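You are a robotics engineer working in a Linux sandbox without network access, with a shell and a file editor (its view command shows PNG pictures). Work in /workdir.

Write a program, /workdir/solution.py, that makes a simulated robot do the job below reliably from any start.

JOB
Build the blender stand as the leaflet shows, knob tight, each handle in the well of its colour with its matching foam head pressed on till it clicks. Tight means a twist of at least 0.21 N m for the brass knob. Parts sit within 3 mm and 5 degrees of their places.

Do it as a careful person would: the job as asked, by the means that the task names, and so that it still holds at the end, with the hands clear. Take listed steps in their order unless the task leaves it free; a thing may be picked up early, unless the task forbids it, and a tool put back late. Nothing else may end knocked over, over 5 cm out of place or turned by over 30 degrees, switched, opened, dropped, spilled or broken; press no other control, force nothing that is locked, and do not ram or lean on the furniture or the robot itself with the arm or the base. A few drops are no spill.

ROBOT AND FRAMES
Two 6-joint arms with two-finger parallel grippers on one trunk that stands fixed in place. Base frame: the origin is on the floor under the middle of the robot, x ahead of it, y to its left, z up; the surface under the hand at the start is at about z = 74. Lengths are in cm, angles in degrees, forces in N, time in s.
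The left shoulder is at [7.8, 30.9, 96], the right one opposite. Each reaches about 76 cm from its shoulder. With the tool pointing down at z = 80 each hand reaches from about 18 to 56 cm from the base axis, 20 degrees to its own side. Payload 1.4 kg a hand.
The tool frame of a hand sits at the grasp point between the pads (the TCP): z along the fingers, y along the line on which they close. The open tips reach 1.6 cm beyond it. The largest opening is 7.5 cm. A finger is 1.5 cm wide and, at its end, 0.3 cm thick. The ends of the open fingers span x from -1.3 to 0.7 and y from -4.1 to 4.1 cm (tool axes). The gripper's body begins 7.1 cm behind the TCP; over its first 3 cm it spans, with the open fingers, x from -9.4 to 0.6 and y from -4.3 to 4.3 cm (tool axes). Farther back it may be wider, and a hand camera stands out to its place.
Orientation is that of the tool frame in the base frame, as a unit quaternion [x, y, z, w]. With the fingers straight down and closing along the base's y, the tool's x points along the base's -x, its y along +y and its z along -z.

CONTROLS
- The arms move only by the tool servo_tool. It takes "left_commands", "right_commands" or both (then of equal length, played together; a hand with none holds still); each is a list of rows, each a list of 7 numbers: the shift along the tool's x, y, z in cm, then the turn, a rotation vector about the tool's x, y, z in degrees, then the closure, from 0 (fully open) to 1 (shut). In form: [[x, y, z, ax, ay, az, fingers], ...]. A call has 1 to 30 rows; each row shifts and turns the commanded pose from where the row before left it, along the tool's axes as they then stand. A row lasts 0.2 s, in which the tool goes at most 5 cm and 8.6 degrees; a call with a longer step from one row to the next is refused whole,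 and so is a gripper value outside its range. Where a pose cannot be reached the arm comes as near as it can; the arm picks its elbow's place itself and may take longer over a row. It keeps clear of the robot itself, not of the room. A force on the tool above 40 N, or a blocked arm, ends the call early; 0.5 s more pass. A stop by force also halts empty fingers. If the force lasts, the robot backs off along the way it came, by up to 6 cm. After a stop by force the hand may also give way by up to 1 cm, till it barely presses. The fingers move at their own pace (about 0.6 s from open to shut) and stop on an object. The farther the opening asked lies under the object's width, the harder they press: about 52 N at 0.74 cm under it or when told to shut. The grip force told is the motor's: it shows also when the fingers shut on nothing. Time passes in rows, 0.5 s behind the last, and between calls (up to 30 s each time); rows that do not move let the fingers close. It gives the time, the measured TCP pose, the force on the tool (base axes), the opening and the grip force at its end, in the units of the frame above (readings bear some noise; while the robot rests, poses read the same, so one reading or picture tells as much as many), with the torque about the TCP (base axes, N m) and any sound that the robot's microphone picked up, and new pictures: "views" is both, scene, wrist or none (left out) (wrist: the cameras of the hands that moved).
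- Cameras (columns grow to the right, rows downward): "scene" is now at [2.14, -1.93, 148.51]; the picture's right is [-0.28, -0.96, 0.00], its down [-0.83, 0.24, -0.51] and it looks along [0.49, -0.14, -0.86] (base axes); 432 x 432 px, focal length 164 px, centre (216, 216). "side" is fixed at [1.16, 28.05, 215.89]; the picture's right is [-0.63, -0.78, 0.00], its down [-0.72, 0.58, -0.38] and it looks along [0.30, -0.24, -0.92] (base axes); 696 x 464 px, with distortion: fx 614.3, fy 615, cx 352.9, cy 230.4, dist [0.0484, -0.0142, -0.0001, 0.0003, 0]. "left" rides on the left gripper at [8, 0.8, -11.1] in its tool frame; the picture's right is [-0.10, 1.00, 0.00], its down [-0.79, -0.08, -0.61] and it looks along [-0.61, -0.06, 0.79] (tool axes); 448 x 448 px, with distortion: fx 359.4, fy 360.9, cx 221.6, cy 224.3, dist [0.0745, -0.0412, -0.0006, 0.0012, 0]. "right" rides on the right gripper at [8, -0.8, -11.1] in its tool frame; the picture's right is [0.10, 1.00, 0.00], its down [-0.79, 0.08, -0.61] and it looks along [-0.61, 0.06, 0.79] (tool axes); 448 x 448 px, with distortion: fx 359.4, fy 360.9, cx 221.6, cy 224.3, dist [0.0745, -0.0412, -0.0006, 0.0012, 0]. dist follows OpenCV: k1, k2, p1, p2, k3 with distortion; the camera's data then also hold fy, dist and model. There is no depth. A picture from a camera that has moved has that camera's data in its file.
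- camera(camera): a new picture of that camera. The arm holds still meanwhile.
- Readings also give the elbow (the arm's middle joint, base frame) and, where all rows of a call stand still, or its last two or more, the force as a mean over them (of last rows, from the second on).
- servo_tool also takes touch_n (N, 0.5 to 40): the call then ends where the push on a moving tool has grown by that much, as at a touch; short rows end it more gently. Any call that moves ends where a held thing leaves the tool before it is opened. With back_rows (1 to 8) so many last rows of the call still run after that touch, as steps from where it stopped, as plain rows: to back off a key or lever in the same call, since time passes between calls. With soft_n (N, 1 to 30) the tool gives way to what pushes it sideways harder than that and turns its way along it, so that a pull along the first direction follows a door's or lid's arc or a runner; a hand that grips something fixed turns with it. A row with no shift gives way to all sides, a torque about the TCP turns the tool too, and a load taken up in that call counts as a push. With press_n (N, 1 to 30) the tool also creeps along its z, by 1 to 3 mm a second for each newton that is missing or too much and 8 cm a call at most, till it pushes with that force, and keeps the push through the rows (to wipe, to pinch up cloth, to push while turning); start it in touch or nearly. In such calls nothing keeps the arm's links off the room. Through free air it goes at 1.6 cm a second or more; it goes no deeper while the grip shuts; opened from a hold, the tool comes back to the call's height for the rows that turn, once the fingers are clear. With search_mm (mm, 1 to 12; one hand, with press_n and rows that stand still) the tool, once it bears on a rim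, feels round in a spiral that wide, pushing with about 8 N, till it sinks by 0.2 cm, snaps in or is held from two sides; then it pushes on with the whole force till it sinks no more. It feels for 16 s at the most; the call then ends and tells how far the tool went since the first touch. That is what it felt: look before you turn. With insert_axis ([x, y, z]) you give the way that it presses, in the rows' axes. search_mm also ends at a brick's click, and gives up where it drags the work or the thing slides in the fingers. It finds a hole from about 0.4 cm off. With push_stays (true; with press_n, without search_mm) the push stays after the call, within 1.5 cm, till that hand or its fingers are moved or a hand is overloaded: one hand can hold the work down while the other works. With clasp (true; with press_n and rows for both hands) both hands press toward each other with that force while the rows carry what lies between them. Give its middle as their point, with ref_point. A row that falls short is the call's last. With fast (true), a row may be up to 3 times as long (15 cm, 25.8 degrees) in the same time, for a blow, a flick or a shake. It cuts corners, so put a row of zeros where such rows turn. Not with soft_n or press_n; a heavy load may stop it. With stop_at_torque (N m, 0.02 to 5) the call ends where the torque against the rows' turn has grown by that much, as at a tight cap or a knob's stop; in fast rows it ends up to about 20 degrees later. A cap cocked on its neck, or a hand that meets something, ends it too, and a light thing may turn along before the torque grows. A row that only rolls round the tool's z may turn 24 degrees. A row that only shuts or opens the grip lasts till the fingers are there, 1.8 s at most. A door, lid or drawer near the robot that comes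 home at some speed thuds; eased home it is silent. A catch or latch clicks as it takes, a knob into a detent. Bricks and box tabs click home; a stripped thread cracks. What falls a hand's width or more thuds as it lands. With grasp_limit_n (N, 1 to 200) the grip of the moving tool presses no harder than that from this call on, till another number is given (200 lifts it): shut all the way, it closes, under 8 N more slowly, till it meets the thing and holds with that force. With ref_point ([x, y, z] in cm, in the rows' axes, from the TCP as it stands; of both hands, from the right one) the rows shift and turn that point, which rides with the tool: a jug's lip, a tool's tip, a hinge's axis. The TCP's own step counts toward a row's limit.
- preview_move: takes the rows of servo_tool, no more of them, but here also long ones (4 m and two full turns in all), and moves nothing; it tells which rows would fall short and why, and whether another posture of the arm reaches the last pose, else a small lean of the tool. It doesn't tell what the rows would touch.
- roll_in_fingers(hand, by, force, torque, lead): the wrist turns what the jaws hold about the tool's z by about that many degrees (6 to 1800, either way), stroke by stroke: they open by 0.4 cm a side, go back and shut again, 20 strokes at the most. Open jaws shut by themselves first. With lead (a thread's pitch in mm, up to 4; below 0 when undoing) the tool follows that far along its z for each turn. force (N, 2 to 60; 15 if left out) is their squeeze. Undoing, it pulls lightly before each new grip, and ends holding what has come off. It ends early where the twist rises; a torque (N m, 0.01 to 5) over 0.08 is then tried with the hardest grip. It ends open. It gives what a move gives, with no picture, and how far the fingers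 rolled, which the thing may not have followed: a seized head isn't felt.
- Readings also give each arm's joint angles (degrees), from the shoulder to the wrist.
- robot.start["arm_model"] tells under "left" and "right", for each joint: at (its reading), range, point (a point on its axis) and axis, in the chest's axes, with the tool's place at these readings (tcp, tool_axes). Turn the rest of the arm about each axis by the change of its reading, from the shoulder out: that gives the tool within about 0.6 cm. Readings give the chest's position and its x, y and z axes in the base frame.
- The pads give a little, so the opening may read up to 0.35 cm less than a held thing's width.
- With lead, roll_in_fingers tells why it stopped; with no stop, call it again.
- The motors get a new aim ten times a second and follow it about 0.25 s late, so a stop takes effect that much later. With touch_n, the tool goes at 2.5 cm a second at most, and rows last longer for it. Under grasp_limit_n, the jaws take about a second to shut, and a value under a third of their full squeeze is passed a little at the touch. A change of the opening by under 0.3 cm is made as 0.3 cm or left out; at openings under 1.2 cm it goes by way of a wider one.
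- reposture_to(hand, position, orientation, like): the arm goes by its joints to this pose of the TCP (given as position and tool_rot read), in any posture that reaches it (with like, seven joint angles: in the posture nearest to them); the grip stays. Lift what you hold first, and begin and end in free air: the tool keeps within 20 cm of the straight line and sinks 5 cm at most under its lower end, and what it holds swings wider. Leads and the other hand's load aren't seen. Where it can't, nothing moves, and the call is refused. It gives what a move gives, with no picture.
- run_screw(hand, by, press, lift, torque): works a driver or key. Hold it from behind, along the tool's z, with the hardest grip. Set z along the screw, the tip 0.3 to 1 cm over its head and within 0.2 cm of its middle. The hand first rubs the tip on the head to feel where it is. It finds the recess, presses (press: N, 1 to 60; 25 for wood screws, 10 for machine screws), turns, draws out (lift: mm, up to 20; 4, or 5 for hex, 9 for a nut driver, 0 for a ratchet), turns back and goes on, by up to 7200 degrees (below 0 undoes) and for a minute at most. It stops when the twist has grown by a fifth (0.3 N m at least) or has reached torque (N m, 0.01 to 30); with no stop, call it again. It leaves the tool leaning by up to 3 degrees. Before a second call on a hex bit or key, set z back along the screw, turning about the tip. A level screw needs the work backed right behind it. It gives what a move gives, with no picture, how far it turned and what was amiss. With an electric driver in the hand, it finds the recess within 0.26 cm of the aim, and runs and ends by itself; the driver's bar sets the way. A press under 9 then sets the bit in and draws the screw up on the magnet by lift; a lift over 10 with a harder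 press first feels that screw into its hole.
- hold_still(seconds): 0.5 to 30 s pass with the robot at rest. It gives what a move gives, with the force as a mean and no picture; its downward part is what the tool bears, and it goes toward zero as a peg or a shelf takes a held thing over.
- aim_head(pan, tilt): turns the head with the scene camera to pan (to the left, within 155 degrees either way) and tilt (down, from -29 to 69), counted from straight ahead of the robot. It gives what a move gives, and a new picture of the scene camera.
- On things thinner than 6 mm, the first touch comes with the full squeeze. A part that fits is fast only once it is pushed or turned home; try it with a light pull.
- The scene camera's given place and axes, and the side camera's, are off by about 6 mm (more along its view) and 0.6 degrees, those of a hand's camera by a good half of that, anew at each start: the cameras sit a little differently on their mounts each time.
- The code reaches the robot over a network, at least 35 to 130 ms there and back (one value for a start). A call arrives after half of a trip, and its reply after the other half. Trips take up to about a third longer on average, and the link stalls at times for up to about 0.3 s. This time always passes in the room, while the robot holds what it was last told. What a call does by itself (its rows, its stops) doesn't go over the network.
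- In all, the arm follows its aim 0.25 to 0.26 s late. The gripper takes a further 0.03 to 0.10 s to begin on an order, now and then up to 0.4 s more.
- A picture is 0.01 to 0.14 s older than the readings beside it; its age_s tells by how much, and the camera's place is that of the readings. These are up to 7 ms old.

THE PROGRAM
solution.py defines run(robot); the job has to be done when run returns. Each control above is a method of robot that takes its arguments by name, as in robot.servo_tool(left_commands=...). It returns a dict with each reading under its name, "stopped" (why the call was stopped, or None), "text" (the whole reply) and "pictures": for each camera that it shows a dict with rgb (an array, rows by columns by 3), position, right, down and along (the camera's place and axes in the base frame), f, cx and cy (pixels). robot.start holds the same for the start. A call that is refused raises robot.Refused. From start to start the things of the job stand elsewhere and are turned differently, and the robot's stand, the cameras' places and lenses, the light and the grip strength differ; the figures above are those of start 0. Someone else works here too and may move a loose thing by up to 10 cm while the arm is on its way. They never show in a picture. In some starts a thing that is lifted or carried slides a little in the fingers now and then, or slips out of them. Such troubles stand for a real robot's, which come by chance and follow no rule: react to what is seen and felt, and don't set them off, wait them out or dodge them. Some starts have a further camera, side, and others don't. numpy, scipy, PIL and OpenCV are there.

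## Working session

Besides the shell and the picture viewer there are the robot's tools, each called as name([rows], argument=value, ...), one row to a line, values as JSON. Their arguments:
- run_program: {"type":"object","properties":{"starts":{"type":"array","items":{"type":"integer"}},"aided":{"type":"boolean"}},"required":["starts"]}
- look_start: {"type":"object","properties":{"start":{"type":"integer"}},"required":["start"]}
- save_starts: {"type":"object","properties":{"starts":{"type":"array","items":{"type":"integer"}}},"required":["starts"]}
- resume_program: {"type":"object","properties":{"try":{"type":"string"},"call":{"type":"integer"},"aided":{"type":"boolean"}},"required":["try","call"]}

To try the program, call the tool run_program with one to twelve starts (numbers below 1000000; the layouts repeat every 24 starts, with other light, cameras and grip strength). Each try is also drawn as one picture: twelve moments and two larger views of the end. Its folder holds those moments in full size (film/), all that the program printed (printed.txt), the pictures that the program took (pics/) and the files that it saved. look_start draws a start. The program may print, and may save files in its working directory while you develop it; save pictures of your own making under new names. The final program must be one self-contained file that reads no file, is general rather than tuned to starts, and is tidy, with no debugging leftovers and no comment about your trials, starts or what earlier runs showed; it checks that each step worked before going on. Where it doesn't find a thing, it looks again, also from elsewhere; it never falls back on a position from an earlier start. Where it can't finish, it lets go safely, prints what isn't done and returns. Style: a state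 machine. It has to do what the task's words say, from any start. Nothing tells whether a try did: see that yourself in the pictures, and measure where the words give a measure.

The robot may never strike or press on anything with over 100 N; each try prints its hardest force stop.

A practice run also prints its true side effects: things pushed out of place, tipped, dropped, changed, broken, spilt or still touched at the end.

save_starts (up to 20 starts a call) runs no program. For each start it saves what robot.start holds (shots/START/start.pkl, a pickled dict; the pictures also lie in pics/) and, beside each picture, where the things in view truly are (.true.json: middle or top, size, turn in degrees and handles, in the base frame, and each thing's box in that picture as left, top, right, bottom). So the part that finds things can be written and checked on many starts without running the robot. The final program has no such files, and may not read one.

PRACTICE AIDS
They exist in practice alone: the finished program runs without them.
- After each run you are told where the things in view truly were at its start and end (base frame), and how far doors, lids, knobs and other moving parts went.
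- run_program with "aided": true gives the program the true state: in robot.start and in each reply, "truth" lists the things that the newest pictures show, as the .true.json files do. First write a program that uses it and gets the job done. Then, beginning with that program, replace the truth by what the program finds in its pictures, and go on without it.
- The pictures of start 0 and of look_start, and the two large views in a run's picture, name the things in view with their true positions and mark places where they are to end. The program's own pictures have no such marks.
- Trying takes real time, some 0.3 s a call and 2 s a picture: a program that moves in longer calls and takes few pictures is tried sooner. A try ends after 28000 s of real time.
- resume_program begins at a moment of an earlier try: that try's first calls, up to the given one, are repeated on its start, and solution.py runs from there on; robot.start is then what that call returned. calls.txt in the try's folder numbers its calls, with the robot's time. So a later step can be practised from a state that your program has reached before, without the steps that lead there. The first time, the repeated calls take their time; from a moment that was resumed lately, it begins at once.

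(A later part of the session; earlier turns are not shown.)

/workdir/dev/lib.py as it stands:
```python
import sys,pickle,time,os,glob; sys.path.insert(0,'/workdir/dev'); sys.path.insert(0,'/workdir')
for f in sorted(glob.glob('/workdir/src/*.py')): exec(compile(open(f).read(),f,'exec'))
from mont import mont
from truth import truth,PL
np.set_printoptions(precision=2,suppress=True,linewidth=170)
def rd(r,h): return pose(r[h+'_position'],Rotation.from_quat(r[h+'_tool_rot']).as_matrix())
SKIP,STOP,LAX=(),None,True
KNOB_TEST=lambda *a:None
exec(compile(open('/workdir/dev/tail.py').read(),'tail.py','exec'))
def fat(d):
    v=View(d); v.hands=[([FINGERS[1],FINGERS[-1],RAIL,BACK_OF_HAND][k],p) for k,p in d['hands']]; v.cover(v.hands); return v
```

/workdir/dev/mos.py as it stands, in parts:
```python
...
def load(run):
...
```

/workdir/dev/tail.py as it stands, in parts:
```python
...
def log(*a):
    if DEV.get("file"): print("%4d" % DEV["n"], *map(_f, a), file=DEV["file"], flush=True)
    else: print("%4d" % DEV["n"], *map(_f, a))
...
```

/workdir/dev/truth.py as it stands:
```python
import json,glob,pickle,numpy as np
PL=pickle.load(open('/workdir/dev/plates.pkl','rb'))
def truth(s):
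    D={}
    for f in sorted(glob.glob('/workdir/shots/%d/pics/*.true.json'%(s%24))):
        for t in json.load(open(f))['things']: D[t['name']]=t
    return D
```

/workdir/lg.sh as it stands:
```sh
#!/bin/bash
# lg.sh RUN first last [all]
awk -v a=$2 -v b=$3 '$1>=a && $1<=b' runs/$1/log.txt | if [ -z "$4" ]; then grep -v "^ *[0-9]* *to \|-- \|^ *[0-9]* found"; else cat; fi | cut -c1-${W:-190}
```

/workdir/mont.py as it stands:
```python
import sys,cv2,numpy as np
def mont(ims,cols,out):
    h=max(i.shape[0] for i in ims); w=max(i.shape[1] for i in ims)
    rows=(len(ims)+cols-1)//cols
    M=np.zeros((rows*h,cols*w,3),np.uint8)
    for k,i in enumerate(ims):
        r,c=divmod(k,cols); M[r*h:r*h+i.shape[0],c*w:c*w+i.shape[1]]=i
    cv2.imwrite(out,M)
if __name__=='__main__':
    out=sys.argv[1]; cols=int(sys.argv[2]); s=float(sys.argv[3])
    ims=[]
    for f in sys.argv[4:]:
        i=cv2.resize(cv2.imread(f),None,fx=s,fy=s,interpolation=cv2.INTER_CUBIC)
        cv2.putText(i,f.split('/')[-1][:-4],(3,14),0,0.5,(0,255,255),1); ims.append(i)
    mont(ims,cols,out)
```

```bash
cd /workdir; ./lg.sh 015_start18 215 275 | cut -c1-220; cd dev; cat > q1.py <<'E'
from lib import *
L=pickle.load(open('/workdir/runs/015_start18/log.pkl','rb'))
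for i in range(236,260):
    n,k,r=L[i]; print(i,{a:(len(b) if isinstance(b,list) else b) for a,b in k.items()},np.array(r['left_joint angles']),np.array(r['left_position']),np.array(r['left_wrist_force']),np.array(r['left_ft_torque']),r['left_finger_gap'])
print(L[244][2]['right_position'],L[244][2]['right_elbow'],L[244][2]['left_elbow'])
E
python q1.py
```

```text
 218 grasp: miss [-0.07 -0.06 0.09 0.16 0.10 0.22] gap 2.83 of 2.96 force [-5.49 1.17 2.83] moved [-0.05 0.03 0.07 0.16 0.03 -0.00]
 220 held [0.02 0.08 -0.05 -0.23 0.62 0.15] share 0.97 83
 220 put True [45.04 -2.49 86.39] angles [-39.88 45.70 62.17 51.55 -0.08 0.79] tilt 20.58
 221 observer 53.79 [-26.36 -3.47 4.69]
 226   sight: change [0.09 -0.03 -0.17 -0.76 -1.36 -1.59] share 0.79 85 at [0.01 -0.02 2.24 -0.80 -1.11 -1.93] [0.10 0.10]
 229   sight: change [-0.10 -0.09 0.13 0.28 0.25 -0.22] share 0.81 87 at [-0.02 -0.07 1.86 0.45 0.15 0.03] [0.10 0.10]
 236   turner 70.00 -75.00
 238   stroke 74.49 False twist 0.19 F [-6.94 5.05 -0.58] miss [0.12 0.05 -0.12 -0.07 0.51 0.03] gap 2.85
 244    TEXT stopped in row 4 (left hand): the torque grew by the amount asked; the commanded pose is now the measured one [stopped in row 4 (left hand): the torque grew by the amount asked;
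 244   stroke 78.94 True twist -0.14 F [-8.60 7.20 -0.70] miss [0.50 -0.12 0.04 0.47 1.30 -0.16] gap 2.92
 259   test force 8 base 0.11 [0.11 0.08 0.45 0.73 0.97 1.11 1.24 1.57 1.80 1.92] yaw 16.29 gap 2.90
 260 TROUBLE a move was refused (row 1 steps farther than a row can; nothing moved)
 261 TROUBLE no free way for the left arm
 262 TROUBLE no free way for the left arm
 263 TROUBLE no free way for the left arm
 264 TROUBLE no free way for the left arm
 265 TROUBLE no free way for the left arm
 266 TROUBLE no free way for the left arm
 267 TROUBLE no free way for the left arm
 268 TROUBLE no free way for the left arm
 269 TROUBLE no free way for the left arm
 270 TROUBLE no free way for the left arm
 271 TROUBLE no free way for the left arm
 271 cpu 28.68 sim 445.00
236 {'left_commands': 3} [39.7 46.3  0.  58.5 53.3 91.6  1.3] [45.63 -2.39 89.88] [-1.3  0.3  3.2] [ 0.05 -0.05  0.03] 2.82
237 {'left_commands': 2, 'grasp_limit_n': 15} [39.6 46.3  0.  58.4 53.4 91.5  1.3] [45.64 -2.38 89.88] [-9.8  8.  -1.2] [ 0.09 -0.21  0.07] 2.86
238 {'left_commands': 15, 'stop_at_torque': 0.2} [ 37.7  59.3   0.   33.4  79.5  72.6 -74.5] [46.25 -2.3  89.81] [ 2.5 -1.2  3.6] [0.13 0.07 0.14] 2.85
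239 {'left_commands': 2, 'grasp_limit_n': 200} [ 37.7  59.3   0.   33.6  79.5  71.9 -74.8] [46.12 -2.38 89.7 ] [ 3.1 -1.8  2.1] [0.08 0.01 0.07] 3.85
240 {'left_commands': 23} [ 41.2  58.5   0.   35.2  77.7 112.5  69.8] [46.4  -2.01 89.91] [-2.4  9.3  0.2] [-0.3   0.21 -0.37] 3.85
241 {'left_commands': 4} [ 41.9  59.3   0.   33.6  79.8 107.8  73.8] [44.99 -3.5  89.72] [-8.2  9.5 -1.8] [ 0.03 -0.04 -0.04] 3.85
242 {'left_commands': 4} [ 41.7  59.4   0.   33.6  79.8 108.3  73. ] [45.13 -3.19 89.63] [ 4.  -3.7  1.4] [-0.05  0.11  0.07] 3.85
243 {'left_commands': 2, 'grasp_limit_n': 15} [ 41.7  59.4   0.   33.8  79.3 108.3  72.8] [45.2  -3.31 89.57] [-3.6  2.9  0. ] [-0.06  0.01  0.05] 2.92
244 {'left_commands': 27, 'stop_at_torque': 0.2} [ 41.5  56.4   0.   39.7  74.2 107.2  66. ] [45.15 -3.2  89.56] [-8.6  7.2 -0.7] [-0.11  0.   -0.05] 2.92
245 {'left_commands': 2, 'grasp_limit_n': 200} [ 41.5  56.9   0.   38.8  75.2 107.3  67. ] [45.08 -3.15 89.52] [ 6.1 -5.7  1.7] [ 0.01  0.11 -0.04] 3.83
246 {'left_commands': 3} [ 41.6  59.    0.   34.1  79.2 109.7  73.6] [45.56 -2.96 89.86] [-3.8  3.9  0. ] [-0.08  0.02  0.  ] 3.83
247 {'left_commands': 3} [ 41.6  60.7   0.   31.   81.  109.7  73. ] [45.63 -2.95 89.78] [ 1.4 -2.5  1.3] [-0.04 -0.04  0.04] 3.83
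248 {'left_commands': 4} [ 41.6  59.3   0.   33.6  79.4 109.7  72.5] [45.56 -2.88 89.82] [ 8.1 -8.8  1.4] [0.06 0.03 0.03] 3.83
249 {'left_commands': 2, 'grasp_limit_n': 8} [ 41.4  59.    0.   33.9  78.8 109.5  72.3] [45.74 -2.92 89.97] [ 8.5 -8.7  1.5] [0.15 0.02 0.09] 2.9
250 {'left_commands': 5} [ 41.5  56.9   0.   37.9  75.8 109.4  70. ] [45.67 -2.95 89.94] [ 8.4 -8.1  2.3] [0.06 0.05 0.08] 2.9
251 {'left_commands': 5} [ 41.4  56.7   0.   38.4  75.  109.   67.4] [45.75 -2.86 89.95] [ 7.6 -8.5  2.1] [0.05 0.02 0.06] 2.9
252 {'left_commands': 5} [ 41.5  55.6   0.   40.4  73.4 108.9  66.3] [45.67 -2.94 89.94] [ 8.3 -8.   3.1] [0.25 0.03 0.42] 2.9
253 {'left_commands': 6} [ 41.5  54.2   0.   43.2  71.1 108.8  65. ] [45.62 -2.97 89.93] [ 7.6 -9.6  3.6] [0.42 0.21 0.69] 2.9
254 {'left_commands': 7} [ 41.5  53.8   0.   43.9  70.3 108.5  63.3] [45.63 -2.96 89.94] [  8.6 -10.4   3.5] [0.58 0.33 0.93] 2.88
255 {'left_commands': 7} [ 41.2  53.4   0.   44.8  69.2 108.   61.6] [45.74 -2.87 89.93] [-9.4  5.2  0. ] [0.61 0.28 1.11] 2.9
256 {'left_commands': 8} [ 41.3  52.9   0.   45.5  68.1 107.8  59.5] [45.78 -3.04 90.06] [-9.5  7.2 -0.4] [0.61 0.17 1.25] 2.9
257 {'left_commands': 9} [ 41.3  52.5   0.   46.4  67.6 107.7  58.5] [45.7  -2.91 89.95] [  7.9 -11.2   3.8] [0.91 0.53 1.54] 2.88
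258 {'left_commands': 9} [ 41.1  51.5   0.   48.3  65.7 107.3  56.6] [45.79 -2.84 89.97] [-1.4 -3.7  0.4] [1.18 0.63 1.79] 2.9
259 {'left_commands': 10} [ 41.2  51.    0.   49.2  64.6 106.9  54.8] [45.78 -2.92 90.04] [ 3.4 -7.8  2.4] [1.24 0.71 1.91] 2.9
[32.47, -1.58, 94.95] [6.29, -29.39, 122.41] [24.01, 14.1, 110.6]
```

```bash
cd /workdir; grep -H "TEXT" runs/01[2-5]*/log.txt | cut -c1-170 | head -20; grep -H " held \| sight: " runs/01[345]*/log.txt | awk '{f=$0; gsub(/[\[\]]/," "); k=($3=="held")?4:5; m=0; for(i=k;i<k+3;i++) if($i*$i>0.09) m=1; for(i=k+3;i<k+6;i++) if($i*$i>9) m=1; if(m) print f}' | cut -c1-150 | head -30
```

```text
runs/015_start13/log.txt: 477    TEXT stopped in row 6 (left hand): the torque grew by the amount asked; the commanded pose is now the measured one [stopped in row 6 (lef
runs/015_start18/log.txt: 244    TEXT stopped in row 4 (left hand): the torque grew by the amount asked; the commanded pose is now the measured one [stopped in row 4 (lef
runs/013_start7/log.txt: 252 held [0.15 -0.04 -0.19 -0.20 5.23 0.12] share 0.81 29
runs/013_start7/log.txt: 257   sight: change [-0.30 0.07 0.12 -2.14 4.47 -0.26] share 0.68 38 at [-0.29 -0.01 2.70 -2.23 4.25 -0.18]
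runs/015_start13/log.txt: 673   sight: change [-0.20 -0.08 0.40 0.41 -0.84 -0.49] share 0.56 72 at [-0.22 -0.04 6.93 0.45 -0.94 -0.41] [0.10 0.10]
runs/015_start13/log.txt: 986   sight: change [0.55 -0.23 -0.04 -1.87 -4.34 -0.27] share 0.42 23 at [0.55 -0.22 1.90 -1.75 -4.08 -0.11] [0.10 0.10]
runs/015_start13/log.txt:1022 held [-0.57 0.10 0.07 1.65 4.29 0.27] share 0.67 52
runs/015_start13/log.txt:1079 held [-0.19 0.06 0.01 -0.28 0.55 -0.24] share 0.41 32
runs/015_start13/log.txt:1085   sight: change [0.08 0.00 -0.02 -0.68 0.10 0.15] share 0.78 80 at [0.05 -0.02 6.48 -0.96 0.39 -0.08] [0.10 0.10]
runs/015_start13/log.txt:1154   sight: change [-0.55 -0.11 -0.05 -0.05 3.43 -0.31] share 0.41 17 at [-0.41 -0.09 1.96 -0.33 3.41 -0.21] [0.10 0.10]
runs/015_start13/log.txt:1183 held [0.21 -0.14 0.13 -0.47 -2.62 0.07] share 0.71 59
runs/015_start13/log.txt:1189   sight: change [-0.00 -0.01 -0.00 -0.69 0.54 0.13] share 0.56 67 at [-0.11 -0.03 6.58 -0.77 0.65 0.30] [0.10 0.10]
runs/015_start13/log.txt:1263 held [0.09 0.21 -0.04 1.52 -0.75 -0.01] share 0.42 34
runs/015_start13/log.txt:1269   sight: change [0.06 -0.04 0.07 -0.42 -0.71 -0.36] share 0.85 82 at [0.08 0.07 6.73 -0.25 -0.70 -0.67] [0.10 0.10]
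runs/015_start13/log.txt:1337   sight: change [0.08 -0.07 -0.02 -0.37 -0.08 0.19] share 0.70 16 at [0.08 -0.11 2.00 -0.47 0.04 0.33] [0.10 0.10]
runs/015_start13/log.txt:1385 held [-0.22 -0.05 0.10 0.50 1.13 -0.06] share 0.76 62
runs/015_start13/log.txt:1391   sight: change [0.13 0.03 -0.07 -0.59 -0.50 0.51] share 0.75 77 at [0.16 -0.06 6.49 -0.85 -0.59 0.62] [0.10 0.10]
runs/015_start13/log.txt:1395   sight: change [0.01 -0.05 -0.09 -0.45 0.10 0.39] share 0.80 67 at [-0.01 -0.05 5.52 -0.43 0.36 0.22] [0.10 0.10]
runs/015_start13/log.txt:1418 held [-0.17 -0.05 0.14 0.41 0.52 -0.25] share 0.71 59
runs/015_start13/log.txt:1424   sight: change [0.01 0.03 -0.04 -0.49 0.34 -0.06] share 0.50 56 at [0.05 0.03 6.55 -0.51 0.07 0.24] [0.10 0.10]
runs/015_start13/log.txt:1492   sight: change [-0.18 -0.08 -0.09 -1.19 1.47 0.02] share 0.41 29 at [-0.07 -0.12 1.83 -1.00 1.33 0.13] [0.10 0.10]
runs/015_start13/log.txt:1503 held [0.08 0.15 0.01 0.75 -0.95 0.08] share 0.57 48
runs/015_start13/log.txt:1510   sight: change [-0.04 -0.05 0.14 -0.73 0.13 0.54] share 0.72 97 at [-0.10 -0.12 6.67 -0.68 0.18 0.41] [0.10 0.10]
runs/015_start13/log.txt:1588   sight: change [-0.13 -0.35 0.29 -1.03 1.08 0.05] share 0.57 39 at [0.03 0.02 0.77 0.11 0.73 -0.00] [0.10 0.10]
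runs/015_start3/log.txt:  84 held [0.15 -0.06 -0.44 -0.03 0.93 -0.12] share 0.97 56
runs/015_start3/log.txt: 140 held [-0.13 -0.24 0.03 -3.72 4.10 0.13] share 0.95 38
runs/015_start3/log.txt: 210   sight: change [-0.26 -0.32 -0.05 -3.84 5.14 -0.05] share 0.91 79 at [-0.14 -0.30 10.56 -3.93 4.60 0.27] [0.10 0.10]
runs/015_start3/log.txt: 266   sight: change [-0.26 -0.07 -0.05 -5.56 5.56 -1.03] share 0.87 73 at [-0.39 -0.10 12.12 -5.91 6.05 -0.88] [0.10 0.10]
runs/015_start3/log.txt: 325   sight: change [-0.27 -0.35 0.02 -5.25 6.50 0.75] share 0.81 63 at [-0.14 -0.31 10.82 -5.46 5.73 0.93] [0.10 0.10]
runs/015_start3/log.txt: 381 held [-0.33 -0.34 0.11 -5.56 7.36 0.66] share 0.93 75
runs/015_start3/log.txt: 500 held [-0.14 0.06 0.00 3.05 5.02 0.18] share 0.93 40
```

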